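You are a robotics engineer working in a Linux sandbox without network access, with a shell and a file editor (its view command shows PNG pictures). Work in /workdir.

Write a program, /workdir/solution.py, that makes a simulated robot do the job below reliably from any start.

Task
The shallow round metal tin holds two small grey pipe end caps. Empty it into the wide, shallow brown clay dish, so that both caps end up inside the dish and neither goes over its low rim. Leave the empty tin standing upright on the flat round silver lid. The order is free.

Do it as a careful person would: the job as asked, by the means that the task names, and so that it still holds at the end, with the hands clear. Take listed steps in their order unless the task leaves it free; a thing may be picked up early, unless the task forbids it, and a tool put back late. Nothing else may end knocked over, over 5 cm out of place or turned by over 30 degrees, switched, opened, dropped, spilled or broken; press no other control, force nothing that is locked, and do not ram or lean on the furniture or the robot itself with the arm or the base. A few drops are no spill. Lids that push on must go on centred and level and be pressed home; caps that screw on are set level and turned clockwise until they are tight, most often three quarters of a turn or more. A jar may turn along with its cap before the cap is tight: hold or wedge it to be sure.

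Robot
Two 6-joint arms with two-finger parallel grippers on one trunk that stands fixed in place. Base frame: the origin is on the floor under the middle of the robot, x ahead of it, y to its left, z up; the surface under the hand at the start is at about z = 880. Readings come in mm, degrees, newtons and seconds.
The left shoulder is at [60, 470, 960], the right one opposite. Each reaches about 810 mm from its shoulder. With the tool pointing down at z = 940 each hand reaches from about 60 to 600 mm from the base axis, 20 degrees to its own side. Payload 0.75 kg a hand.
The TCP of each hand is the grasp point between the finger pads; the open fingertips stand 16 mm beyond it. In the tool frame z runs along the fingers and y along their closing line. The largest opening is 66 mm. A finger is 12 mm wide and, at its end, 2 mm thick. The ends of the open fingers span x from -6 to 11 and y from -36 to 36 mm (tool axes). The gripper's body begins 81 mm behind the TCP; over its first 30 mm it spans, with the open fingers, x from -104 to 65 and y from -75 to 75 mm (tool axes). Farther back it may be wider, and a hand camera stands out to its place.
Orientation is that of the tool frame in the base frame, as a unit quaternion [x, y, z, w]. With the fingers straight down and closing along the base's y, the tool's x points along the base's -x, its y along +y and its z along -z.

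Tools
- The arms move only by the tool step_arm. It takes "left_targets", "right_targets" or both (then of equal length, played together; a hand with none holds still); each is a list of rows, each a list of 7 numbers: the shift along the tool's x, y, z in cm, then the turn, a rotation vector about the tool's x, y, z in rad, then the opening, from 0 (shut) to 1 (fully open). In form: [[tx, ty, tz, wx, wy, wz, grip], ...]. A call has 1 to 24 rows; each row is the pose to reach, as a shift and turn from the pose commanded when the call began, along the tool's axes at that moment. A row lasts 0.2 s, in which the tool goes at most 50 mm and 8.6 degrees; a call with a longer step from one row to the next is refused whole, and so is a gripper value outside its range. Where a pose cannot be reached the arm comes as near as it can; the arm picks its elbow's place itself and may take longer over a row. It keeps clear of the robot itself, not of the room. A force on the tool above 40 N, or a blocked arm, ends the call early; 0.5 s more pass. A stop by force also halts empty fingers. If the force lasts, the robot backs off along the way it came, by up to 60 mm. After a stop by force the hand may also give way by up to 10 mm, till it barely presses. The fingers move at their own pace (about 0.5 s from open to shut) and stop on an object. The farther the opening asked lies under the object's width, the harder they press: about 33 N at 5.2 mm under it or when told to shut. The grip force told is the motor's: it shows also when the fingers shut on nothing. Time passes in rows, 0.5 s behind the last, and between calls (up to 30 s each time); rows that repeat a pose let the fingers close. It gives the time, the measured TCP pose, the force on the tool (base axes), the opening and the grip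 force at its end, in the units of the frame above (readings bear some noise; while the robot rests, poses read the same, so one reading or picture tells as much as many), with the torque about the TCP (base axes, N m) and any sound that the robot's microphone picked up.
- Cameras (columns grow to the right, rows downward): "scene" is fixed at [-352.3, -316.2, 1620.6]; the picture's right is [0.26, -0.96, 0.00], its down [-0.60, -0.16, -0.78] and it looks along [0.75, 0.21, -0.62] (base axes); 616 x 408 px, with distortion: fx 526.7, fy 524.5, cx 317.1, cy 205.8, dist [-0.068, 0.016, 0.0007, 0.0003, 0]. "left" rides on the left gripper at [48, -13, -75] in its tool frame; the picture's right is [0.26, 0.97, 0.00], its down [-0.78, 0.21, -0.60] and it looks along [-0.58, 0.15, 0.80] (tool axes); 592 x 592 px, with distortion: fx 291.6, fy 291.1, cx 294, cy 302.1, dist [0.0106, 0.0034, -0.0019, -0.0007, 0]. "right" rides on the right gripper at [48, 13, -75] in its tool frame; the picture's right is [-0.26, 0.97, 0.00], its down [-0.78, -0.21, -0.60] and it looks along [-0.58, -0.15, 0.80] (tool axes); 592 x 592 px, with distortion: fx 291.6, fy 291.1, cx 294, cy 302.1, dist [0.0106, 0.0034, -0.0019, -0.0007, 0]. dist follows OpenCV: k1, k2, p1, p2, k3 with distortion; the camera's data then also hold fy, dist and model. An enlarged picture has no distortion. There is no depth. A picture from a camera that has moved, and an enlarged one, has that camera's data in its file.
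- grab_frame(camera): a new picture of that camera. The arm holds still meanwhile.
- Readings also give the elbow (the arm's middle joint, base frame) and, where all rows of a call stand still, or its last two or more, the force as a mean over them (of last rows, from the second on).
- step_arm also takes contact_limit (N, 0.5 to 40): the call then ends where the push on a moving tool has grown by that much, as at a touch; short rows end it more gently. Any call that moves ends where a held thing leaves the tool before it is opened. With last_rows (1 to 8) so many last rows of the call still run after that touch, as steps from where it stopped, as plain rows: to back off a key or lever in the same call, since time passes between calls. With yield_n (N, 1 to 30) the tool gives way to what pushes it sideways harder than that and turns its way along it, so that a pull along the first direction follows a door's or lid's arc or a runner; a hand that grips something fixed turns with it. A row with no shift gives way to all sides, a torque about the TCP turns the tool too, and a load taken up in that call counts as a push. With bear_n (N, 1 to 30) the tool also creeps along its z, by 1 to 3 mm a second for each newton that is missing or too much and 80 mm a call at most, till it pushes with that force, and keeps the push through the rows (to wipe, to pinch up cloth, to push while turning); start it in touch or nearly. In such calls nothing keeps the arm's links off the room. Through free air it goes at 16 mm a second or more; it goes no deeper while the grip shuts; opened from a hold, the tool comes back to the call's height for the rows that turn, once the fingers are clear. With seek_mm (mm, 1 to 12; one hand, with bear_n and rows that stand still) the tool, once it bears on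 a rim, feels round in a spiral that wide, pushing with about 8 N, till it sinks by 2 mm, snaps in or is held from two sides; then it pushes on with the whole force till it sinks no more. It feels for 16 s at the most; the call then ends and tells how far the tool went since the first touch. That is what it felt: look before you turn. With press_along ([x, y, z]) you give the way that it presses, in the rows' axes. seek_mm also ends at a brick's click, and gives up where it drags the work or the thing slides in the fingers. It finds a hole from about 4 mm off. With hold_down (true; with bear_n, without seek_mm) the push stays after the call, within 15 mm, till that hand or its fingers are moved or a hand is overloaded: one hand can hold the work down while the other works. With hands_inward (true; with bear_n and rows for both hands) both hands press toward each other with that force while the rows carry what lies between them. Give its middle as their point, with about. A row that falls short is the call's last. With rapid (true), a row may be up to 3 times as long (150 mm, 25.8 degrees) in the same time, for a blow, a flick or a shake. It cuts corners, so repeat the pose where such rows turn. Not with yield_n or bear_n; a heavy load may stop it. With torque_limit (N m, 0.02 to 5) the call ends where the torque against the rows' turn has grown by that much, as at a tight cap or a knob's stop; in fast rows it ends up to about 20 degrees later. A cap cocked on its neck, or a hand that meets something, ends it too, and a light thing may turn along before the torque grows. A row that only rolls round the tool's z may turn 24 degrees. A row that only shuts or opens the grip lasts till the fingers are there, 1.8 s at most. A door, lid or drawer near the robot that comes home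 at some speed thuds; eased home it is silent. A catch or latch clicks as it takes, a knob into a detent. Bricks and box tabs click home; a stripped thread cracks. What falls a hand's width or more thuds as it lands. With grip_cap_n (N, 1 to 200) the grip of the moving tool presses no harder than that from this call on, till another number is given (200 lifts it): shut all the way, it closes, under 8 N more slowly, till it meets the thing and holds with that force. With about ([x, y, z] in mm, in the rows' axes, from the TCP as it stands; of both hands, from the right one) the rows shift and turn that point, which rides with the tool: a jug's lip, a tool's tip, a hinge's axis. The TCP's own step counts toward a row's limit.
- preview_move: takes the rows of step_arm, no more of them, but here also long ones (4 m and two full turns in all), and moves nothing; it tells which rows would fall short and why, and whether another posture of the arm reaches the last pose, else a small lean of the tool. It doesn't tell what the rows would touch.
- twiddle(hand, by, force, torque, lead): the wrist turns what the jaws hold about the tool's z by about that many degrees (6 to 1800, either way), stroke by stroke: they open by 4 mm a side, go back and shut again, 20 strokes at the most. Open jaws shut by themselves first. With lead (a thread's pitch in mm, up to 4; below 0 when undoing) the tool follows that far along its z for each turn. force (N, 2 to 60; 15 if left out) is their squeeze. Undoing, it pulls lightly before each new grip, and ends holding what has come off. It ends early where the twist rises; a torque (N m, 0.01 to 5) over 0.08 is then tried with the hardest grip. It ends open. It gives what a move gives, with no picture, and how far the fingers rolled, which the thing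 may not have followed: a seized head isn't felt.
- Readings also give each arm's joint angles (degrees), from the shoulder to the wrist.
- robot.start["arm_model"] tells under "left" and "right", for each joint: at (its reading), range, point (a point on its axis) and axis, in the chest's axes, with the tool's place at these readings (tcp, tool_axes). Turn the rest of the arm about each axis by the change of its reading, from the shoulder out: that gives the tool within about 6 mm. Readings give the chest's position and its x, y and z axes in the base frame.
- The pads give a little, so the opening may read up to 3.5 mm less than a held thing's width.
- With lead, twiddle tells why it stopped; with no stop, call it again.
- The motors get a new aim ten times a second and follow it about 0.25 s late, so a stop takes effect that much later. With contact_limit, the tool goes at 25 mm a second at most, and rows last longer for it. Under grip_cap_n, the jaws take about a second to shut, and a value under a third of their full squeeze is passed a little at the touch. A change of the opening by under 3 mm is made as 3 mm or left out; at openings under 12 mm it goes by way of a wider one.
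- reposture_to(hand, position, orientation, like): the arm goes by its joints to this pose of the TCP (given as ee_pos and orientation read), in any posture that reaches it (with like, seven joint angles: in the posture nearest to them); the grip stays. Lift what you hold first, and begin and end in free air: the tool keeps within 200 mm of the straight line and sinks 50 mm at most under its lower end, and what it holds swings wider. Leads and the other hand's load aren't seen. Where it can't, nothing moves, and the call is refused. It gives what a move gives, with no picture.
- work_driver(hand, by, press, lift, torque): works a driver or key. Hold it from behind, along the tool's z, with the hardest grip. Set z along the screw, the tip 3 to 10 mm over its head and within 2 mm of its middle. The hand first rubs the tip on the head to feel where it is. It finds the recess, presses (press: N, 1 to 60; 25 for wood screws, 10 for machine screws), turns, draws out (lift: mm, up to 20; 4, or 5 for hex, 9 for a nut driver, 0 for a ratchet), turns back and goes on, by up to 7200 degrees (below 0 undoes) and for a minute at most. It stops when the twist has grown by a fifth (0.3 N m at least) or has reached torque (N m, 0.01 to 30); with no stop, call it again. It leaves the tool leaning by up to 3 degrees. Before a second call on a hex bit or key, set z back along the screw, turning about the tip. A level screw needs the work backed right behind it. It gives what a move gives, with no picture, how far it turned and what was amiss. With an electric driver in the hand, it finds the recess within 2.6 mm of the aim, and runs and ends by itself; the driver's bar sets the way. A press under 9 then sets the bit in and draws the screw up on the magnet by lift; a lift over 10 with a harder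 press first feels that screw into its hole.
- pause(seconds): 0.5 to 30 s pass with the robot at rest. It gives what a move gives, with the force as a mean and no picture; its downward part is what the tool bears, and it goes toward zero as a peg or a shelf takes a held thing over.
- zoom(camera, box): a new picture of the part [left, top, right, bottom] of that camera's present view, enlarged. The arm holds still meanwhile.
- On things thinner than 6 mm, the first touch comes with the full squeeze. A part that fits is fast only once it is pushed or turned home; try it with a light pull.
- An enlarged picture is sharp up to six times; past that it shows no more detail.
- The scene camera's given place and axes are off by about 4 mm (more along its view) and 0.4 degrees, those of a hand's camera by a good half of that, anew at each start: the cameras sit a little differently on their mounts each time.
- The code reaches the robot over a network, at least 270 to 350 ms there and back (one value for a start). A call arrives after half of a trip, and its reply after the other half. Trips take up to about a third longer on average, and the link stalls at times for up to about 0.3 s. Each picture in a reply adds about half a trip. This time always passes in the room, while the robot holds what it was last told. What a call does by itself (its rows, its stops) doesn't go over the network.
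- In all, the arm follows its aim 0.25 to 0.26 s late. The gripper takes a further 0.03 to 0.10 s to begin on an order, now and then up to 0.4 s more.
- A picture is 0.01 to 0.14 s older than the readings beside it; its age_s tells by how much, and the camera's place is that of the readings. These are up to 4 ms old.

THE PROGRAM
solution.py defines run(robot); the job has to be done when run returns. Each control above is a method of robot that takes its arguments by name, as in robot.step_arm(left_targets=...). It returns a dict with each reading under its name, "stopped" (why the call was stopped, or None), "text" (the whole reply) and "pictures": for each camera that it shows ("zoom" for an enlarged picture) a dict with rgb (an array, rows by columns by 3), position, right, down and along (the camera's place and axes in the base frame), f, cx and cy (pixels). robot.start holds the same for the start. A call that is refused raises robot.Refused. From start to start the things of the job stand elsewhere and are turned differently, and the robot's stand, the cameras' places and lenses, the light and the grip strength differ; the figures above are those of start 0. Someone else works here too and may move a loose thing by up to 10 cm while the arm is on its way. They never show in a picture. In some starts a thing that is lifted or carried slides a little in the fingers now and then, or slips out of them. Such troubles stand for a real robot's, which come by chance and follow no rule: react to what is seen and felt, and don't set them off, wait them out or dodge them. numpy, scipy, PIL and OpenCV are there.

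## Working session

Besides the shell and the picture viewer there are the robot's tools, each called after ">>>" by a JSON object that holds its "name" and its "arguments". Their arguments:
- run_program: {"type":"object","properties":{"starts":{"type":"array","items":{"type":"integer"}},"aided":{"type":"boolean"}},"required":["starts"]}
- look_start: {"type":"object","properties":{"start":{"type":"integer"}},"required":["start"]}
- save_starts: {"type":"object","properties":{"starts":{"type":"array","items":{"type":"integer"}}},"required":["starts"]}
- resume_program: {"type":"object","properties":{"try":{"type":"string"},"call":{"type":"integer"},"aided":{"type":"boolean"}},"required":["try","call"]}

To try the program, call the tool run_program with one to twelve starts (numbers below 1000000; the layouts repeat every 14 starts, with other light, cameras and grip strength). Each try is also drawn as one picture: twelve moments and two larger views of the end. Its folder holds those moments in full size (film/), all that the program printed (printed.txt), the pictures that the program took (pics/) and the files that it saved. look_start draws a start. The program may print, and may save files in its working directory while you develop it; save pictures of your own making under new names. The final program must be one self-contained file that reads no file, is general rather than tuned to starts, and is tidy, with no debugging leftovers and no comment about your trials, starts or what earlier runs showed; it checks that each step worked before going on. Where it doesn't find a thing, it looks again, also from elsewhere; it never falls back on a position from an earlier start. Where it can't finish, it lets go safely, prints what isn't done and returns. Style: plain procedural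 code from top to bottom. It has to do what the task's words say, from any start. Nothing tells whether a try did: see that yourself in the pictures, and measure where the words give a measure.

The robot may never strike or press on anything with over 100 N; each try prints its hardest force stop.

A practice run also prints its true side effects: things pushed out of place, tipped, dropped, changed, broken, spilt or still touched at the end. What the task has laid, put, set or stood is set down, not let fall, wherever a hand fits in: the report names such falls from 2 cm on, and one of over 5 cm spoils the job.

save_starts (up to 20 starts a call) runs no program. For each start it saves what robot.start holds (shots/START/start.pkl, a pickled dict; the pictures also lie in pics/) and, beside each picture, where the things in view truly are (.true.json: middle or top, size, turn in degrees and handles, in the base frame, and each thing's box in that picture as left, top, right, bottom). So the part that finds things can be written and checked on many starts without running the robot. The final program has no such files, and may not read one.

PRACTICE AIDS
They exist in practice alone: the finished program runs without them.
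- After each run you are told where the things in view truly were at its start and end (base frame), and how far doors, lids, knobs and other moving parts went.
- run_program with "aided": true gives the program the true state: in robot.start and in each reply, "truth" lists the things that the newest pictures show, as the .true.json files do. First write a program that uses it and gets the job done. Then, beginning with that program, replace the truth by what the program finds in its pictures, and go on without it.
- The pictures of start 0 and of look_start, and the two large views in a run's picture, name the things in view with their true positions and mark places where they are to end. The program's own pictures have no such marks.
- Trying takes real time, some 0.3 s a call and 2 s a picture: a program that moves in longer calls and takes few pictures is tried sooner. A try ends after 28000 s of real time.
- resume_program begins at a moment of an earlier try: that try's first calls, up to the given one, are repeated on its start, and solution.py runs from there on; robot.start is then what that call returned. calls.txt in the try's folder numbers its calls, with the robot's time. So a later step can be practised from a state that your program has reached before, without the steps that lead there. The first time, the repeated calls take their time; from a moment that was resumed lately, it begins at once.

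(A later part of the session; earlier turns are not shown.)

>>> {"name": "run_program", "arguments": {"starts": [112,113,114,115,116,117,118,119,120,121,122,123], "aided": false}}

```text
start 112: the program ran to its end; ended at 143 s after 60 calls; force stops 0; side effects: none; picture: runs/041_start112/film.png
truly, at the start (base frame, mm): pipe end cap middle [367.0, -139.0, 893.0], turned -94.0 degrees; clay dish middle [410.0, -310.0, 898.0], turned -90.0 degrees; pipe end cap middle [363.0, -179.0, 893.0], turned -94.0 degrees; pad tin middle [365.0, -159.0, 895.0], turned -94.0 degrees; tin lid middle [375.0, -66.0, 882.0], turned -90.0 degrees; motor oil can middle [405.0, -515.0, 1047.0], turned -94.0 degrees; forty millimetre deck screw middle [316.0, -343.0, 883.0], turned -20.0 degrees; forty millimetre deck screw middle [268.0, -361.0, 883.0], turned -60.0 degrees; coffee maker stop button middle [621.0, -230.0, 1112.0], slid to -0.0 (shut 0.0, open 4.0); tap spout middle [582.0, 569.0, 976.0], turned to -40.0 degrees (shut -60.0, open 60.0); brew button middle [623.0, -190.0, 1112.0], slid to -0.0 (shut 0.0, open 4.0); pole clamp middle [503.0, -55.0, 1059.0], turned -90.0 degrees; forty millimetre deck screw middle [262.0, -85.0, 883.0], turned -72.0 degrees; forty millimetre deck screw middle [305.0, -80.0, 883.0], turned -5.0 degrees; rusty nipple middle [509.0, -204.0, 894.0], turned -102.0 degrees; baking paper box middle [656.0, -176.0, 1237.0], turned -84.0 degrees
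truly, at the end (base frame, mm): pipe end cap middle [413.0, -355.0, 895.0], turned -83.0 degrees; clay dish middle [410.0, -310.0, 898.0], turned -90.0 degrees; pipe end cap middle [366.0, -314.0, 893.0], turned 93.0 degrees; pad tin middle [375.0, -65.0, 899.0], turned -36.0 degrees; forty millimetre deck screw middle [262.0, -85.0, 883.0], turned -72.0 degrees; forty millimetre deck screw middle [305.0, -80.0, 883.0], turned -5.0 degrees; forty millimetre deck screw middle [316.0, -343.0, 883.0], turned -20.0 degrees; pole clamp middle [503.0, -55.0, 1059.0], turned -90.0 degrees; duct tape middle [286.0, -7.0, 905.0], turned -90.0 degrees; rusty nipple middle [509.0, -204.0, 894.0], turned -102.0 degrees; corroded flat bar middle [571.0, -190.0, 912.0], turned -102.0 degrees; coffee maker stop button middle [621.0, -230.0, 1112.0], slid to -0.0 (shut 0.0, open 4.0); brew button middle [623.0, -190.0, 1112.0], slid to -0.0 (shut 0.0, open 4.0); old pipe middle [564.0, -188.0, 892.0], turned -89.0 degrees; motor oil can middle [405.0, -515.0, 1047.0], turned -94.0 degrees; corroded pipe middle [591.0, -195.0, 891.0], turned -89.0 degrees
truly, parts that move: coffee maker stop button slides from 0 (shut) to 4 (open) mm: -0 at the start, -0 to -0 on the way, -0 at the end; tap spout turns from -60 (shut) to 60 (open) degrees: -40 at the start, -40 to -40 on the way, -40 at the end; brew button slides from 0 (shut) to 4 (open) mm: -0 at the start, -0 to -0 on the way, -0 at the end

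start 113: the program ran to its end; ended at 249 s after 104 calls; force stops 0; side effects: none; picture: runs/041_start113/film.png
truly, at the start (base frame, mm): pipe end cap middle [560.0, -150.0, 893.0], turned -90.0 degrees; clay dish middle [560.0, -310.0, 898.0], turned -90.0 degrees; pipe end cap middle [560.0, -190.0, 893.0], turned -90.0 degrees; pad tin middle [560.0, -170.0, 895.0], turned -90.0 degrees; tin lid middle [544.0, -63.0, 882.0], turned -1.0 degrees; forty millimetre deck screw middle [418.0, -361.0, 883.0], turned -60.0 degrees; forty millimetre deck screw middle [466.0, -343.0, 883.0], turned -20.0 degrees; forty millimetre deck screw middle [412.0, -85.0, 883.0], turned -72.0 degrees; motor oil can middle [555.0, -515.0, 1047.0], turned -94.0 degrees; duct tape middle [436.0, -7.0, 905.0], turned -90.0 degrees; pole clamp middle [653.0, -55.0, 1059.0], turned -90.0 degrees; rusty nipple middle [659.0, -204.0, 894.0], turned -102.0 degrees
truly, at the end (base frame, mm): pipe end cap middle [511.0, -317.0, 893.0], turned 6.0 degrees; clay dish middle [560.0, -310.0, 898.0], turned -90.0 degrees; pipe end cap middle [592.0, -349.0, 895.0], turned 104.0 degrees; pad tin middle [543.0, -64.0, 899.0], turned -3.0 degrees; forty millimetre deck screw middle [418.0, -361.0, 883.0], turned -60.0 degrees; forty millimetre deck screw middle [455.0, -80.0, 883.0], turned -5.0 degrees; forty millimetre deck screw middle [466.0, -343.0, 883.0], turned -20.0 degrees; duct tape middle [436.0, -7.0, 905.0], turned -90.0 degrees; pole clamp middle [653.0, -55.0, 1059.0], turned -90.0 degrees; rusty nipple middle [659.0, -204.0, 894.0], turned -102.0 degrees; motor oil can middle [555.0, -515.0, 1047.0], turned -94.0 degrees; drip emitter middle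 [596.0, 69.0, 890.0], turned -90.0 degrees
truly, parts that move: brew button slides from 0 (shut) to 4 (open) mm: -0 at the start, -0 to -0 on the way, -0 at the end; coffee maker stop button slides from 0 (shut) to 4 (open) mm: -0 at the start, -0 to -0 on the way, -0 at the end
Setback: there is no way to reach it
Setback: there is no way to reach it

start 114: the program ran to its end; ended at 249 s after 113 calls; force stops 0; side effects: none; picture: runs/041_start114/film.png
truly, at the start (base frame, mm): pipe end cap middle [560.0, -150.0, 893.0], turned -90.0 degrees; clay dish middle [560.0, -310.0, 898.0], turned -90.0 degrees; pipe end cap middle [560.0, -190.0, 893.0], turned -90.0 degrees; pad tin middle [560.0, -170.0, 895.0], turned -90.0 degrees; tin lid middle [543.0, -66.0, 882.0], turned -8.0 degrees; duct tape middle [436.0, -7.0, 905.0], turned -90.0 degrees; forty millimetre deck screw middle [412.0, -85.0, 883.0], turned -72.0 degrees; forty millimetre deck screw middle [455.0, -80.0, 883.0], turned -5.0 degrees; forty millimetre deck screw middle [418.0, -361.0, 883.0], turned -60.0 degrees; forty millimetre deck screw middle [466.0, -343.0, 883.0], turned -20.0 degrees; motor oil can middle [555.0, -515.0, 1047.0], turned -94.0 degrees; drip emitter middle [596.0, 69.0, 890.0], turned -90.0 degrees; pole clamp middle [653.0, -55.0, 1059.0], turned -90.0 degrees
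truly, at the end (base frame, mm): pipe end cap middle [523.0, -297.0, 893.0], turned -46.0 degrees; clay dish middle [560.0, -310.0, 898.0], turned -90.0 degrees; pipe end cap middle [531.0, -322.0, 893.0], turned -50.0 degrees; pad tin middle [544.0, -67.0, 899.0], turned 37.0 degrees; tin lid middle [543.0, -66.0, 882.0], turned -8.0 degrees; forty millimetre deck screw middle [412.0, -85.0, 883.0], turned -72.0 degrees; forty millimetre deck screw middle [418.0, -361.0, 883.0], turned -60.0 degrees; forty millimetre deck screw middle [455.0, -80.0, 883.0], turned -5.0 degrees; forty millimetre deck screw middle [466.0, -343.0, 883.0], turned -20.0 degrees; duct tape middle [436.0, -7.0, 905.0], turned -90.0 degrees; pole clamp middle [653.0, -55.0, 1059.0], turned -90.0 degrees; rusty nipple middle [659.0, -204.0, 894.0], turned -102.0 degrees; motor oil can middle [555.0, -515.0, 1047.0], turned -94.0 degrees
truly, parts that move: brew button slides from 0 (shut) to 4 (open) mm: -0 at the start, -0 to -0 on the way, -0 at the end; coffee maker stop button slides from 0 (shut) to 4 (open) mm: -0 at the start, -0 to -0 on the way, -0 at the end
Setback: the tin has turned in the fingers
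Setback: there is no way to reach it

start 115: the program ran to its end; ended at 148 s after 66 calls; force stops 0; side effects: none; picture: runs/041_start115/film.png
truly, at the start (base frame, mm): pipe end cap middle [480.0, -142.0, 893.0], turned -98.0 degrees; clay dish middle [510.0, -310.0, 898.0], turned -90.0 degrees; pipe end cap middle [474.0, -182.0, 893.0], turned -98.0 degrees; pad tin middle [477.0, -162.0, 895.0], turned -98.0 degrees; tin lid middle [475.0, -66.0, 882.0], turned -90.0 degrees; duct tape middle [386.0, -7.0, 905.0], turned -90.0 degrees; forty millimetre deck screw middle [368.0, -361.0, 883.0], turned -60.0 degrees; forty millimetre deck screw middle [416.0, -343.0, 883.0], turned -20.0 degrees; forty millimetre deck screw middle [362.0, -85.0, 883.0], turned -72.0 degrees; forty millimetre deck screw middle [405.0, -80.0, 883.0], turned -5.0 degrees; motor oil can middle [505.0, -515.0, 1047.0], turned -94.0 degrees; drip emitter middle [546.0, 69.0, 890.0], turned -90.0 degrees; pole clamp middle [603.0, -55.0, 1059.0], turned -90.0 degrees; rusty nipple middle [609.0, -204.0, 894.0], turned -102.0 degrees; coffee maker stop button middle [721.0, -230.0, 1112.0], slid to -0.0 (shut 0.0, open 4.0); corroded flat bar middle [671.0, -190.0, 912.0], turned -102.0 degrees
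truly, at the end (base frame, mm): pipe end cap middle [462.0, -308.0, 895.0], turned -52.0 degrees; clay dish middle [510.0, -310.0, 898.0], turned -90.0 degrees; pipe end cap middle [468.0, -336.0, 895.0], turned -69.0 degrees; pad tin middle [472.0, -62.0, 899.0], turned 5.0 degrees; tin lid middle [475.0, -66.0, 882.0], turned -90.0 degrees; forty millimetre deck screw middle [362.0, -85.0, 883.0], turned -72.0 degrees; forty millimetre deck screw middle [368.0, -361.0, 883.0], turned -60.0 degrees; forty millimetre deck screw middle [405.0, -80.0, 883.0], turned -5.0 degrees; forty millimetre deck screw middle [416.0, -343.0, 883.0], turned -20.0 degrees; duct tape middle [386.0, -7.0, 905.0], turned -90.0 degrees; pole clamp middle [603.0, -55.0, 1059.0], turned -90.0 degrees; rusty nipple middle [609.0, -204.0, 894.0], turned -102.0 degrees; motor oil can middle [505.0, -515.0, 1047.0], turned -94.0 degrees; corroded flat bar middle [671.0, -190.0, 912.0], turned -102.0 degrees; old pipe middle [664.0, -188.0, 892.0], turned -89.0 degrees; coffee maker stop button middle [721.0, -230.0, 1112.0], slid to -0.0 (shut 0.0, open 4.0)
truly, parts that move: coffee maker stop button slides from 0 (shut) to 4 (open) mm: -0 at the start, -0 to -0 on the way, -0 at the end; brew button slides from 0 (shut) to 4 (open) mm: -0 at the start, -0 to -0 on the way, -0 at the end

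start 116: the program ran to its end; ended at 146 s after 61 calls; force stops 0; side effects: none; picture: runs/041_start116/film.png
truly, at the start (base frame, mm): pipe end cap middle [460.0, -150.0, 893.0], turned -90.0 degrees; clay dish middle [460.0, -310.0, 898.0], turned -90.0 degrees; pipe end cap middle [460.0, -190.0, 893.0], turned -90.0 degrees; pad tin middle [460.0, -170.0, 895.0], turned -90.0 degrees; tin lid middle [447.0, -48.0, 882.0], turned -167.0 degrees; forty millimetre deck screw middle [312.0, -85.0, 883.0], turned -72.0 degrees; forty millimetre deck screw middle [355.0, -80.0, 883.0], turned -5.0 degrees; tap spout middle [632.0, 569.0, 976.0], turned to -40.0 degrees (shut -60.0, open 60.0); forty millimetre deck screw middle [318.0, -361.0, 883.0], turned -60.0 degrees; forty millimetre deck screw middle [366.0, -343.0, 883.0], turned -20.0 degrees; duct tape middle [336.0, -7.0, 905.0], turned -90.0 degrees; pole clamp middle [553.0, -55.0, 1059.0], turned -90.0 degrees; tap lever middle [726.0, 472.0, 998.0], turned to -0.0 degrees (shut 0.0, open 30.0); rusty nipple middle [559.0, -204.0, 894.0], turned -102.0 degrees; motor oil can middle [455.0, -515.0, 1047.0], turned -94.0 degrees; coffee maker stop button middle [671.0, -230.0, 1112.0], slid to -0.0 (shut 0.0, open 4.0)
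truly, at the end (base frame, mm): pipe end cap middle [434.0, -326.0, 896.0], turned 67.0 degrees; clay dish middle [460.0, -310.0, 898.0], turned -90.0 degrees; pipe end cap middle [414.0, -313.0, 895.0], turned 24.0 degrees; pad tin middle [446.0, -45.0, 899.0], turned 8.0 degrees; forty millimetre deck screw middle [312.0, -85.0, 883.0], turned -72.0 degrees; forty millimetre deck screw middle [355.0, -80.0, 883.0], turned -5.0 degrees; forty millimetre deck screw middle [366.0, -343.0, 883.0], turned -20.0 degrees; forty millimetre deck screw middle [318.0, -361.0, 883.0], turned -60.0 degrees; duct tape middle [336.0, -7.0, 905.0], turned -90.0 degrees; tap spout middle [632.0, 569.0, 976.0], turned to -40.0 degrees (shut -60.0, open 60.0); pole clamp middle [553.0, -55.0, 1059.0], turned -90.0 degrees; rusty nipple middle [559.0, -204.0, 894.0], turned -102.0 degrees; tap lever middle [726.0, 472.0, 998.0], turned to -0.0 degrees (shut 0.0, open 30.0); motor oil can middle [455.0, -515.0, 1047.0], turned -94.0 degrees; corroded flat bar middle [621.0, -190.0, 912.0], turned -102.0 degrees; old pipe middle [614.0, -188.0, 892.0], turned -89.0 degrees
truly, parts that move: tap spout turns from -60 (shut) to 60 (open) degrees: -40 at the start, -40 to -40 on the way, -40 at the end; tap lever turns from 0 (shut) to 30 (open) degrees: -0 at the start, -0 to -0 on the way, -0 at the end; coffee maker stop button slides from 0 (shut) to 4 (open) mm: -0 at the start, -0 to -0 on the way, -0 at the end; brew button slides from 0 (shut) to 4 (open) mm: -0 at the start, -0 to -0 on the way, -0 at the end

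start 117: the program ran to its end; ended at 148 s after 63 calls; force stops 0; side effects: none; picture: runs/041_start117/film.png
truly, at the start (base frame, mm): pipe end cap middle [460.0, -200.0, 893.0], turned -90.0 degrees; clay dish middle [460.0, -360.0, 898.0], turned -90.0 degrees; pipe end cap middle [460.0, -240.0, 893.0], turned -90.0 degrees; pad tin middle [460.0, -220.0, 895.0], turned -90.0 degrees; tin lid middle [439.0, -61.0, 882.0], turned 180.0 degrees; forty millimetre deck screw middle [318.0, -411.0, 883.0], turned -60.0 degrees; forty millimetre deck screw middle [366.0, -393.0, 883.0], turned -20.0 degrees; motor oil can middle [455.0, -565.0, 1047.0], turned -94.0 degrees; forty millimetre deck screw middle [312.0, -135.0, 883.0], turned -72.0 degrees; forty millimetre deck screw middle [355.0, -130.0, 883.0], turned -5.0 degrees; tap spout middle [632.0, 519.0, 976.0], turned to -40.0 degrees (shut -60.0, open 60.0); pole clamp middle [553.0, -105.0, 1059.0], turned -90.0 degrees; coffee maker stop button middle [671.0, -280.0, 1112.0], slid to -0.0 (shut 0.0, open 4.0); rusty nipple middle [559.0, -254.0, 894.0], turned -102.0 degrees; duct tape middle [336.0, -57.0, 905.0], turned -90.0 degrees; brew button middle [673.0, -240.0, 1112.0], slid to -0.0 (shut 0.0, open 4.0)
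truly, at the end (base frame, mm): pipe end cap middle [427.0, -342.0, 893.0], turned -41.0 degrees; clay dish middle [460.0, -360.0, 898.0], turned -90.0 degrees; pipe end cap middle [411.0, -363.0, 895.0], turned 80.0 degrees; pad tin middle [438.0, -59.0, 899.0], turned 24.0 degrees; forty millimetre deck screw middle [312.0, -135.0, 883.0], turned -72.0 degrees; forty millimetre deck screw middle [355.0, -130.0, 883.0], turned -5.0 degrees; forty millimetre deck screw middle [366.0, -393.0, 883.0], turned -20.0 degrees; forty millimetre deck screw middle [318.0, -411.0, 883.0], turned -60.0 degrees; duct tape middle [336.0, -57.0, 905.0], turned -90.0 degrees; pole clamp middle [553.0, -105.0, 1059.0], turned -90.0 degrees; rusty nipple middle [559.0, -254.0, 894.0], turned -102.0 degrees; motor oil can middle [455.0, -565.0, 1047.0], turned -94.0 degrees; corroded flat bar middle [621.0, -240.0, 912.0], turned -102.0 degrees; old pipe middle [614.0, -238.0, 892.0], turned -89.0 degrees; brew button middle [673.0, -240.0, 1112.0], slid to -0.0 (shut 0.0, open 4.0); tap spout middle [632.0, 519.0, 976.0], turned to -40.0 degrees (shut -60.0, open 60.0)
truly, parts that move: tap spout turns from -60 (shut) to 60 (open) degrees: -40 at the start, -40 to -40 on the way, -40 at the end; coffee maker stop button slides from 0 (shut) to 4 (open) mm: -0 at the start, -0 to -0 on the way, -0 at the end; brew button slides from 0 (shut) to 4 (open) mm: -0 at the start, -0 to -0 on the way, -0 at the end

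start 118: the program ran to its end; ended at 146 s after 64 calls; force stops 0; side effects: none; picture: runs/041_start118/film.png
truly, at the start (base frame, mm): pipe end cap middle [339.0, -200.0, 893.0], turned -92.0 degrees; clay dish middle [410.0, -360.0, 898.0], turned -90.0 degrees; pipe end cap middle [337.0, -240.0, 893.0], turned -92.0 degrees; pad tin middle [338.0, -220.0, 895.0], turned -92.0 degrees; tin lid middle [375.0, -116.0, 882.0], turned -90.0 degrees; motor oil can middle [405.0, -565.0, 1047.0], turned -94.0 degrees; forty millimetre deck screw middle [268.0, -411.0, 883.0], turned -60.0 degrees; forty millimetre deck screw middle [316.0, -393.0, 883.0], turned -20.0 degrees; tap spout middle [582.0, 519.0, 976.0], turned to -40.0 degrees (shut -60.0, open 60.0); tap lever middle [676.0, 422.0, 998.0], turned to -0.0 degrees (shut 0.0, open 30.0); rusty nipple middle [509.0, -254.0, 894.0], turned -102.0 degrees; sprinkler base middle [590.0, -443.0, 931.0], turned -90.0 degrees; black hose middle [588.0, -395.0, 913.0]; coffee maker stop button middle [621.0, -280.0, 1112.0], slid to -0.0 (shut 0.0, open 4.0); forty millimetre deck screw middle [262.0, -135.0, 883.0], turned -72.0 degrees; forty millimetre deck screw middle [305.0, -130.0, 883.0], turned -5.0 degrees
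truly, at the end (base frame, mm): pipe end cap middle [419.0, -369.0, 895.0], turned -129.0 degrees; clay dish middle [410.0, -360.0, 898.0], turned -90.0 degrees; pipe end cap middle [381.0, -379.0, 893.0], turned 8.0 degrees; pad tin middle [375.0, -117.0, 899.0], turned -15.0 degrees; tap spout middle [582.0, 519.0, 976.0], turned to -40.0 degrees (shut -60.0, open 60.0); forty millimetre deck screw middle [262.0, -135.0, 883.0], turned -72.0 degrees; forty millimetre deck screw middle [305.0, -130.0, 883.0], turned -5.0 degrees; forty millimetre deck screw middle [316.0, -393.0, 883.0], turned -20.0 degrees; pole clamp middle [503.0, -105.0, 1059.0], turned -90.0 degrees; duct tape middle [286.0, -57.0, 905.0], turned -90.0 degrees; rusty nipple middle [509.0, -254.0, 894.0], turned -102.0 degrees; tap lever middle [676.0, 422.0, 998.0], turned to -0.0 degrees (shut 0.0, open 30.0); corroded flat bar middle [571.0, -240.0, 912.0], turned -102.0 degrees; old pipe middle [564.0, -238.0, 892.0], turned -89.0 degrees; motor oil can middle [405.0, -565.0, 1047.0], turned -94.0 degrees; corroded pipe middle [591.0, -245.0, 891.0], turned -89.0 degrees
truly, parts that move: tap spout turns from -60 (shut) to 60 (open) degrees: -40 at the start, -40 to -40 on the way, -40 at the end; tap lever turns from 0 (shut) to 30 (open) degrees: -0 at the start, -0 to -0 on the way, -0 at the end; coffee maker stop button slides from 0 (shut) to 4 (open) mm: -0 at the start, -0 to -0 on the way, -0 at the end; brew button slides from 0 (shut) to 4 (open) mm: -0 at the start, -0 to -0 on the way, -0 at the end

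start 119: the program ran to its end; ended at 142 s after 60 calls; force stops 0; side effects: none; picture: runs/041_start119/film.png
truly, at the start (base frame, mm): pipe end cap middle [460.0, -150.0, 893.0], turned -90.0 degrees; clay dish middle [460.0, -310.0, 898.0], turned -90.0 degrees; pipe end cap middle [460.0, -190.0, 893.0], turned -90.0 degrees; pad tin middle [460.0, -170.0, 895.0], turned -90.0 degrees; tin lid middle [448.0, -40.0, 882.0], turned -91.0 degrees; duct tape middle [336.0, -7.0, 905.0], turned -90.0 degrees; motor oil can middle [455.0, -515.0, 1047.0], turned -94.0 degrees; forty millimetre deck screw middle [318.0, -361.0, 883.0], turned -60.0 degrees; forty millimetre deck screw middle [366.0, -343.0, 883.0], turned -20.0 degrees; forty millimetre deck screw middle [312.0, -85.0, 883.0], turned -72.0 degrees; forty millimetre deck screw middle [355.0, -80.0, 883.0], turned -5.0 degrees; pole clamp middle [553.0, -55.0, 1059.0], turned -90.0 degrees; drip emitter middle [496.0, 69.0, 890.0], turned -90.0 degrees; rusty nipple middle [559.0, -204.0, 894.0], turned -102.0 degrees; coffee maker stop button middle [671.0, -230.0, 1112.0], slid to -0.0 (shut 0.0, open 4.0); black hose middle [638.0, -345.0, 913.0]
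truly, at the end (base frame, mm): pipe end cap middle [428.0, -300.0, 893.0], turned -93.0 degrees; clay dish middle [460.0, -310.0, 898.0], turned -90.0 degrees; pipe end cap middle [419.0, -339.0, 895.0], turned -58.0 degrees; pad tin middle [449.0, -40.0, 899.0], turned 22.0 degrees; tin lid middle [448.0, -40.0, 882.0], turned -91.0 degrees; forty millimetre deck screw middle [312.0, -85.0, 883.0], turned -72.0 degrees; forty millimetre deck screw middle [355.0, -80.0, 883.0], turned -5.0 degrees; forty millimetre deck screw middle [366.0, -343.0, 883.0], turned -20.0 degrees; forty millimetre deck screw middle [318.0, -361.0, 883.0], turned -60.0 degrees; duct tape middle [336.0, -7.0, 905.0], turned -90.0 degrees; pole clamp middle [553.0, -55.0, 1059.0], turned -90.0 degrees; rusty nipple middle [559.0, -204.0, 894.0], turned -102.0 degrees; motor oil can middle [455.0, -515.0, 1047.0], turned -94.0 degrees; corroded flat bar middle [621.0, -190.0, 912.0], turned -102.0 degrees; old pipe middle [614.0, -188.0, 892.0], turned -89.0 degrees; coffee maker stop button middle [671.0, -230.0, 1112.0], slid to -0.0 (shut 0.0, open 4.0)
truly, parts that move: coffee maker stop button slides from 0 (shut) to 4 (open) mm: -0 at the start, -0 to -0 on the way, -0 at the end; brew button slides from 0 (shut) to 4 (open) mm: -0 at the start, -0 to -0 on the way, -0 at the end

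start 120: the program ran to its end; ended at 139 s after 62 calls; force stops 0; side effects: none; picture: runs/041_start120/film.png
truly, at the start (base frame, mm): pipe end cap middle [460.0, -150.0, 893.0], turned -90.0 degrees; clay dish middle [460.0, -310.0, 898.0], turned -90.0 degrees; pipe end cap middle [460.0, -190.0, 893.0], turned -90.0 degrees; pad tin middle [460.0, -170.0, 895.0], turned -90.0 degrees; tin lid middle [441.0, -9.0, 882.0], turned -179.0 degrees; forty millimetre deck screw middle [318.0, -361.0, 883.0], turned -60.0 degrees; forty millimetre deck screw middle [366.0, -343.0, 883.0], turned -20.0 degrees; tap spout middle [632.0, 569.0, 976.0], turned to -40.0 degrees (shut -60.0, open 60.0); motor oil can middle [455.0, -515.0, 1047.0], turned -94.0 degrees; forty millimetre deck screw middle [312.0, -85.0, 883.0], turned -72.0 degrees; forty millimetre deck screw middle [355.0, -80.0, 883.0], turned -5.0 degrees; rusty nipple middle [559.0, -204.0, 894.0], turned -102.0 degrees; duct tape middle [336.0, -7.0, 905.0], turned -90.0 degrees; tap lever middle [726.0, 472.0, 998.0], turned to -0.0 degrees (shut 0.0, open 30.0); pole clamp middle [553.0, -55.0, 1059.0], turned -90.0 degrees; coffee maker stop button middle [671.0, -230.0, 1112.0], slid to -0.0 (shut 0.0, open 4.0)
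truly, at the end (base frame, mm): pipe end cap middle [459.0, -306.0, 895.0], turned -166.0 degrees; clay dish middle [460.0, -310.0, 898.0], turned -90.0 degrees; pipe end cap middle [432.0, -334.0, 893.0], turned 46.0 degrees; pad tin middle [442.0, -9.0, 899.0], turned 22.0 degrees; forty millimetre deck screw middle [312.0, -85.0, 883.0], turned -72.0 degrees; forty millimetre deck screw middle [355.0, -80.0, 883.0], turned -5.0 degrees; forty millimetre deck screw middle [366.0, -343.0, 883.0], turned -20.0 degrees; forty millimetre deck screw middle [318.0, -361.0, 883.0], turned -60.0 degrees; duct tape middle [336.0, -7.0, 905.0], turned -90.0 degrees; tap spout middle [632.0, 569.0, 976.0], turned to -40.0 degrees (shut -60.0, open 60.0); pole clamp middle [553.0, -55.0, 1059.0], turned -90.0 degrees; rusty nipple middle [559.0, -204.0, 894.0], turned -102.0 degrees; tap lever middle [726.0, 472.0, 998.0], turned to -0.0 degrees (shut 0.0, open 30.0); motor oil can middle [455.0, -515.0, 1047.0], turned -94.0 degrees; corroded flat bar middle [621.0, -190.0, 912.0], turned -102.0 degrees; old pipe middle [614.0, -188.0, 892.0], turned -89.0 degrees
truly, parts that move: tap spout turns from -60 (shut) to 60 (open) degrees: -40 at the start, -40 to -40 on the way, -40 at the end; tap lever turns from 0 (shut) to 30 (open) degrees: -0 at the start, -0 to -0 on the way, -0 at the end; coffee maker stop button slides from 0 (shut) to 4 (open) mm: -0 at the start, -0 to -0 on the way, -0 at the end; brew button slides from 0 (shut) to 4 (open) mm: -0 at the start, -0 to -0 on the way, -0 at the end

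start 121: the program ran to its end; ended at 138 s after 62 calls; force stops 0; side effects: none; picture: runs/041_start121/film.png
truly, at the start (base frame, mm): pipe end cap middle [482.0, -142.0, 893.0], turned -79.0 degrees; clay dish middle [510.0, -310.0, 898.0], turned -90.0 degrees; pipe end cap middle [490.0, -182.0, 893.0], turned -79.0 degrees; pad tin middle [486.0, -162.0, 895.0], turned -79.0 degrees; tin lid middle [494.0, -37.0, 882.0], turned 172.0 degrees; duct tape middle [386.0, -7.0, 905.0], turned -90.0 degrees; forty millimetre deck screw middle [362.0, -85.0, 883.0], turned -72.0 degrees; forty millimetre deck screw middle [405.0, -80.0, 883.0], turned -5.0 degrees; forty millimetre deck screw middle [368.0, -361.0, 883.0], turned -60.0 degrees; forty millimetre deck screw middle [416.0, -343.0, 883.0], turned -20.0 degrees; motor oil can middle [505.0, -515.0, 1047.0], turned -94.0 degrees; drip emitter middle [546.0, 69.0, 890.0], turned -90.0 degrees; pole clamp middle [603.0, -55.0, 1059.0], turned -90.0 degrees; rusty nipple middle [609.0, -204.0, 894.0], turned -102.0 degrees; coffee maker stop button middle [721.0, -230.0, 1112.0], slid to -0.0 (shut 0.0, open 4.0); brew button middle [723.0, -190.0, 1112.0], slid to -0.0 (shut 0.0, open 4.0)
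truly, at the end (base frame, mm): pipe end cap middle [462.0, -330.0, 895.0], turned 123.0 degrees; clay dish middle [510.0, -310.0, 898.0], turned -90.0 degrees; pipe end cap middle [468.0, -307.0, 893.0], turned 80.0 degrees; pad tin middle [494.0, -36.0, 899.0], turned -16.0 degrees; tin lid middle [494.0, -37.0, 882.0], turned 172.0 degrees; forty millimetre deck screw middle [362.0, -85.0, 883.0], turned -72.0 degrees; forty millimetre deck screw middle [368.0, -361.0, 883.0], turned -60.0 degrees; forty millimetre deck screw middle [405.0, -80.0, 883.0], turned -5.0 degrees; forty millimetre deck screw middle [416.0, -343.0, 883.0], turned -20.0 degrees; duct tape middle [386.0, -7.0, 905.0], turned -90.0 degrees; pole clamp middle [603.0, -55.0, 1059.0], turned -90.0 degrees; rusty nipple middle [609.0, -204.0, 894.0], turned -102.0 degrees; motor oil can middle [505.0, -515.0, 1047.0], turned -94.0 degrees; corroded flat bar middle [671.0, -190.0, 912.0], turned -102.0 degrees; old pipe middle [664.0, -188.0, 892.0], turned -89.0 degrees; drip emitter middle [546.0, 69.0, 890.0], turned -90.0 degrees
truly, parts that move: coffee maker stop button slides from 0 (shut) to 4 (open) mm: -0 at the start, -0 to -0 on the way, -0 at the end; brew button slides from 0 (shut) to 4 (open) mm: -0 at the start, -0 to -0 on the way, -0 at the end

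start 122: the program ran to its end; ended at 142 s after 62 calls; force stops 0; side effects: none; picture: runs/041_start122/film.png
truly, at the start (base frame, mm): pipe end cap middle [460.0, -150.0, 893.0], turned -90.0 degrees; clay dish middle [460.0, -310.0, 898.0], turned -90.0 degrees; pipe end cap middle [460.0, -190.0, 893.0], turned -90.0 degrees; pad tin middle [460.0, -170.0, 895.0], turned -90.0 degrees; tin lid middle [452.0, -45.0, 882.0], turned -179.0 degrees; forty millimetre deck screw middle [318.0, -361.0, 883.0], turned -60.0 degrees; forty millimetre deck screw middle [366.0, -343.0, 883.0], turned -20.0 degrees; motor oil can middle [455.0, -515.0, 1047.0], turned -94.0 degrees; forty millimetre deck screw middle [312.0, -85.0, 883.0], turned -72.0 degrees; forty millimetre deck screw middle [355.0, -80.0, 883.0], turned -5.0 degrees; pole clamp middle [553.0, -55.0, 1059.0], turned -90.0 degrees; coffee maker stop button middle [671.0, -230.0, 1112.0], slid to -0.0 (shut 0.0, open 4.0); tap spout middle [632.0, 569.0, 976.0], turned to -40.0 degrees (shut -60.0, open 60.0); rusty nipple middle [559.0, -204.0, 894.0], turned -102.0 degrees; brew button middle [673.0, -190.0, 1112.0], slid to -0.0 (shut 0.0, open 4.0); duct tape middle [336.0, -7.0, 905.0], turned -90.0 degrees
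truly, at the end (base frame, mm): pipe end cap middle [428.0, -351.0, 895.0], turned -47.0 degrees; clay dish middle [460.0, -310.0, 898.0], turned -90.0 degrees; pipe end cap middle [426.0, -300.0, 893.0], turned -20.0 degrees; pad tin middle [449.0, -48.0, 899.0], turned 20.0 degrees; forty millimetre deck screw middle [312.0, -85.0, 883.0], turned -72.0 degrees; forty millimetre deck screw middle [355.0, -80.0, 883.0], turned -5.0 degrees; forty millimetre deck screw middle [366.0, -343.0, 883.0], turned -20.0 degrees; forty millimetre deck screw middle [318.0, -361.0, 883.0], turned -60.0 degrees; duct tape middle [336.0, -7.0, 905.0], turned -90.0 degrees; pole clamp middle [553.0, -55.0, 1059.0], turned -90.0 degrees; rusty nipple middle [559.0, -204.0, 894.0], turned -102.0 degrees; motor oil can middle [455.0, -515.0, 1047.0], turned -94.0 degrees; corroded flat bar middle [621.0, -190.0, 912.0], turned -102.0 degrees; old pipe middle [614.0, -188.0, 892.0], turned -89.0 degrees; coffee maker stop button middle [671.0, -230.0, 1112.0], slid to -0.0 (shut 0.0, open 4.0); brew button middle [673.0, -190.0, 1112.0], slid to -0.0 (shut 0.0, open 4.0)
truly, parts that move: coffee maker stop button slides from 0 (shut) to 4 (open) mm: -0 at the start, -0 to -0 on the way, -0 at the end; tap spout turns from -60 (shut) to 60 (open) degrees: -40 at the start, -40 to -40 on the way, -40 at the end; brew button slides from 0 (shut) to 4 (open) mm: -0 at the start, -0 to -0 on the way, -0 at the end

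start 123: the program ran to its end; ended at 149 s after 65 calls; force stops 0; side effects: none; picture: runs/041_start123/film.png
truly, at the start (base frame, mm): pipe end cap middle [460.0, -200.0, 893.0], turned -90.0 degrees; clay dish middle [460.0, -360.0, 898.0], turned -90.0 degrees; pipe end cap middle [460.0, -240.0, 893.0], turned -90.0 degrees; pad tin middle [460.0, -220.0, 895.0], turned -90.0 degrees; tin lid middle [448.0, -68.0, 882.0], turned -93.0 degrees; forty millimetre deck screw middle [318.0, -411.0, 883.0], turned -60.0 degrees; forty millimetre deck screw middle [366.0, -393.0, 883.0], turned -20.0 degrees; tap spout middle [632.0, 519.0, 976.0], turned to -40.0 degrees (shut -60.0, open 60.0); motor oil can middle [455.0, -565.0, 1047.0], turned -94.0 degrees; forty millimetre deck screw middle [312.0, -135.0, 883.0], turned -72.0 degrees; forty millimetre deck screw middle [355.0, -130.0, 883.0], turned -5.0 degrees; tap lever middle [726.0, 422.0, 998.0], turned to -0.0 degrees (shut 0.0, open 30.0); duct tape middle [336.0, -57.0, 905.0], turned -90.0 degrees; rusty nipple middle [559.0, -254.0, 894.0], turned -102.0 degrees; pole clamp middle [553.0, -105.0, 1059.0], turned -90.0 degrees; lashing strap middle [467.0, 821.0, 901.0]
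truly, at the end (base frame, mm): pipe end cap middle [410.0, -360.0, 893.0], turned 107.0 degrees; clay dish middle [460.0, -360.0, 898.0], turned -90.0 degrees; pipe end cap middle [450.0, -409.0, 893.0], turned -110.0 degrees; pad tin middle [449.0, -63.0, 899.0], turned 21.0 degrees; forty millimetre deck screw middle [312.0, -135.0, 883.0], turned -72.0 degrees; forty millimetre deck screw middle [355.0, -130.0, 883.0], turned -5.0 degrees; forty millimetre deck screw middle [366.0, -393.0, 883.0], turned -20.0 degrees; forty millimetre deck screw middle [318.0, -411.0, 883.0], turned -60.0 degrees; duct tape middle [336.0, -57.0, 905.0], turned -90.0 degrees; tap spout middle [632.0, 519.0, 976.0], turned to -40.0 degrees (shut -60.0, open 60.0); pole clamp middle [553.0, -105.0, 1059.0], turned -90.0 degrees; rusty nipple middle [559.0, -254.0, 894.0], turned -102.0 degrees; tap lever middle [726.0, 422.0, 998.0], turned to -0.0 degrees (shut 0.0, open 30.0); motor oil can middle [455.0, -565.0, 1047.0], turned -94.0 degrees; corroded flat bar middle [621.0, -240.0, 912.0], turned -102.0 degrees; old pipe middle [614.0, -238.0, 892.0], turned -89.0 degrees
truly, parts that move: tap spout turns from -60 (shut) to 60 (open) degrees: -40 at the start, -40 to -40 on the way, -40 at the end; tap lever turns from 0 (shut) to 30 (open) degrees: -0 at the start, -0 to -0 on the way, -0 at the end; coffee maker stop button slides from 0 (shut) to 4 (open) mm: -0 at the start, -0 to -0 on the way, -0 at the end; brew button slides from 0 (shut) to 4 (open) mm: -0 at the start, -0 to -0 on the way, -0 at the end
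```

```bash
cd /workdir; python3 - <<'E'
import cv2, numpy as np
ims=[cv2.imread(f'/workdir/runs/041_start{s}/film.png')[:600] for s in (113,114)]
cv2.imwrite('/tmp/v.png', np.vstack(ims))
E
cmp solution.py dev/main_041.py && echo same; for s in 113 114; do cat runs/041_start$s/calls.txt | tr '\n' ';' | sed 's/ s step_arm//g; s/ s grab_frame/G/g; s/ s zoom/Z/g; s/;[0-9]* /;/g'; echo; done
```

```text
same
1 0.5Z;1.7Z;2.8Z;3.7Z;4.7Z;5.8Z;18.8;19.1G;27.4;29.3;29.7G;37.4;37.7G;40.9;42.1;43.3;43.6G;47.3;48.5;49.8;52.1;55.7;56.0G;59.5;59.8G;63.5;64.7;67.7;70.2;70.5G;72.1Z;75.9;78.8;79.1G;80.6Z;86.2;90.1;91.9 s pause;96.2;97.4;97.7G;99.0Z;121.2;129.3;135.5;137.1;137.5G;139.1Z;142.7;143.9;145.2;146.4;147.7;148.9;150.1;151.4;152.7;153.9;155.7;158.4;161.3;161.6G;164.0Z;171.7;172.0G;174.2Z;178.3;178.6G;182.2;182.5G;186.4;187.6;189.9;191.9;195.3;195.6G;196.9Z;202.0;203.6;203.9G;205.6Z;209.1;210.3;211.6;212.8;214.1;215.3;216.5;217.7;218.9;220.2;221.4;223.2;225.6;227.2;228.6;230.9;231.3G;233.2Z;242.2;242.5G;244.9Z;248.3;248.6G;
1 2.9;3.6Z;4.9Z;6.1Z;7.0Z;8.1Z;9.2Z;10.2Z;11.2Z;22.5;22.8G;31.5;32.6;32.9G;38.8;39.1G;42.1;43.4;44.6;45.0G;48.5;50.8;55.0;56.2;56.5G;59.5;60.7;61.1G;64.7;65.9;68.3;70.2;70.5G;72.5Z;76.8;79.9;80.3G;81.8Z;85.6;92.8;98.9;100.5;100.8G;102.3Z;106.1;107.3;108.6;109.8;111.0;112.3;113.5;114.7;115.9;117.2;119.0;121.7;124.3;124.7G;126.8Z;134.9;135.2G;137.7Z;141.6;141.9G;145.1;146.3;146.6G;150.6;151.8;154.5;156.3;156.6G;158.2Z;161.6;166.1;166.4G;168.0Z;173.9;178.0;179.8 s pause;184.0;185.4;185.7G;187.3Z;196.5;196.8G;198.2Z;202.9;204.6;205.1G;206.5Z;210.1;211.3;212.6;213.8;215.2;216.5;217.7;219.0;220.2;221.4;223.3;225.6;227.2;228.9;231.2;231.5G;233.9Z;241.9;242.2G;244.5Z;248.2;248.5G;
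```

View /tmp/v.png

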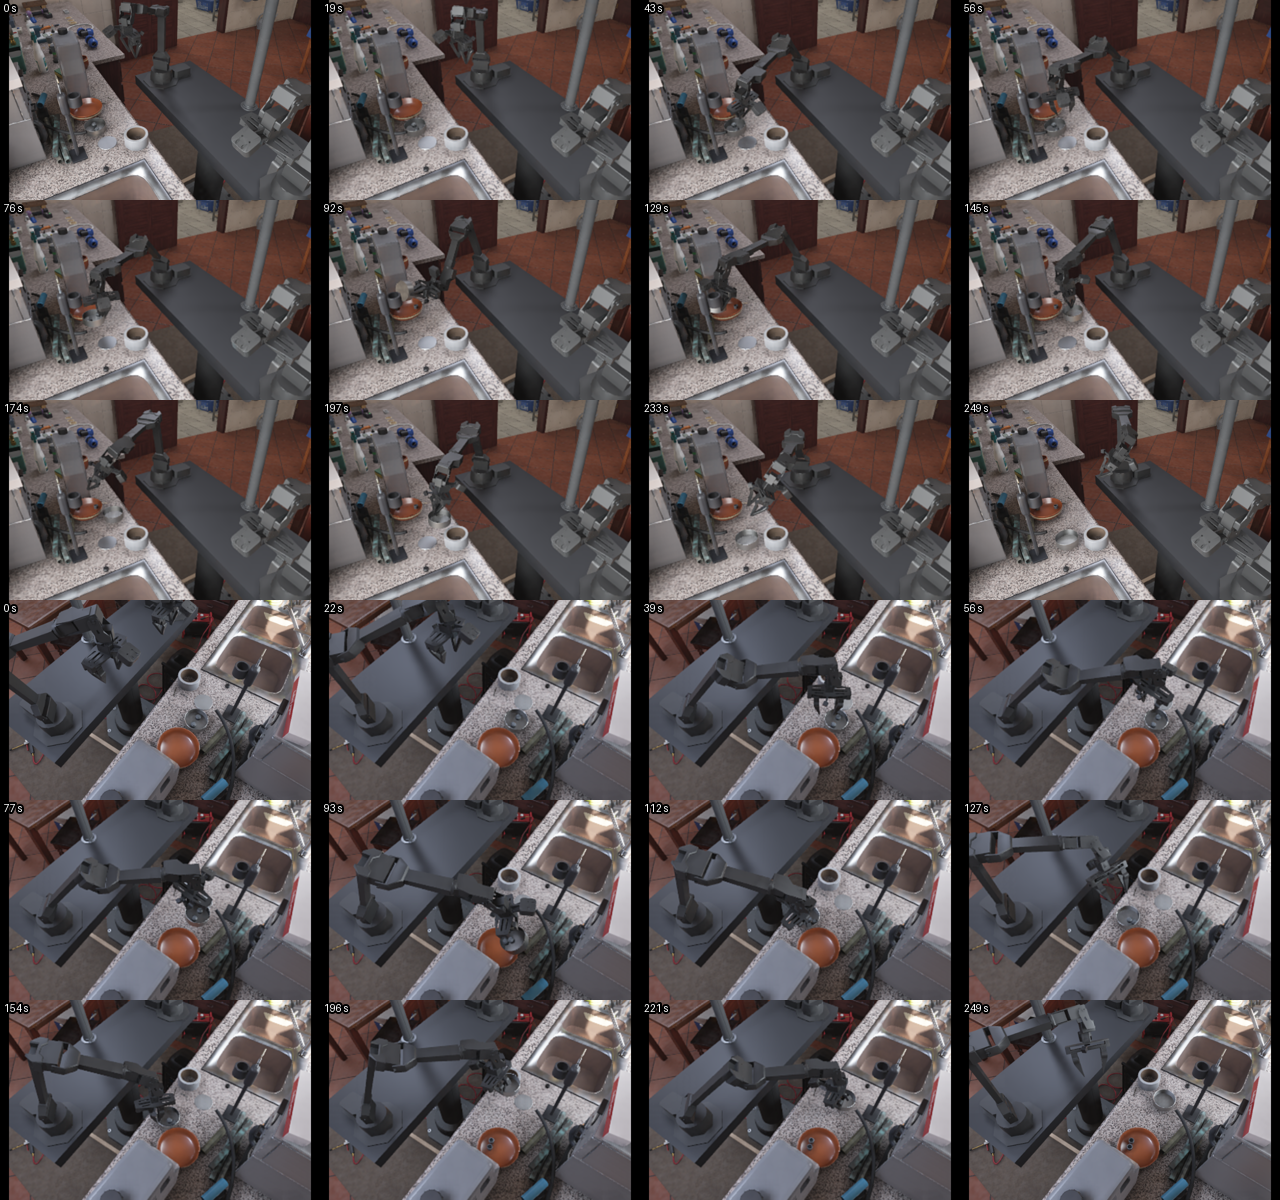

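```bash
cd /workdir && cmp solution.py dev/main_041.py && echo same && python3 -m py_compile solution.py && echo compiles && wc -l solution.py && grep -n -i -E "open\(|truth|pickle|imwrite|imread|np\.load|np\.save" solution.py | head; ls runs | tail -3; ls runs/041
```

```text
same
compiles
1051 solution.py
041_start121
041_start122
041_start123ls: cannot access 'runs/041': No such file or directory
```

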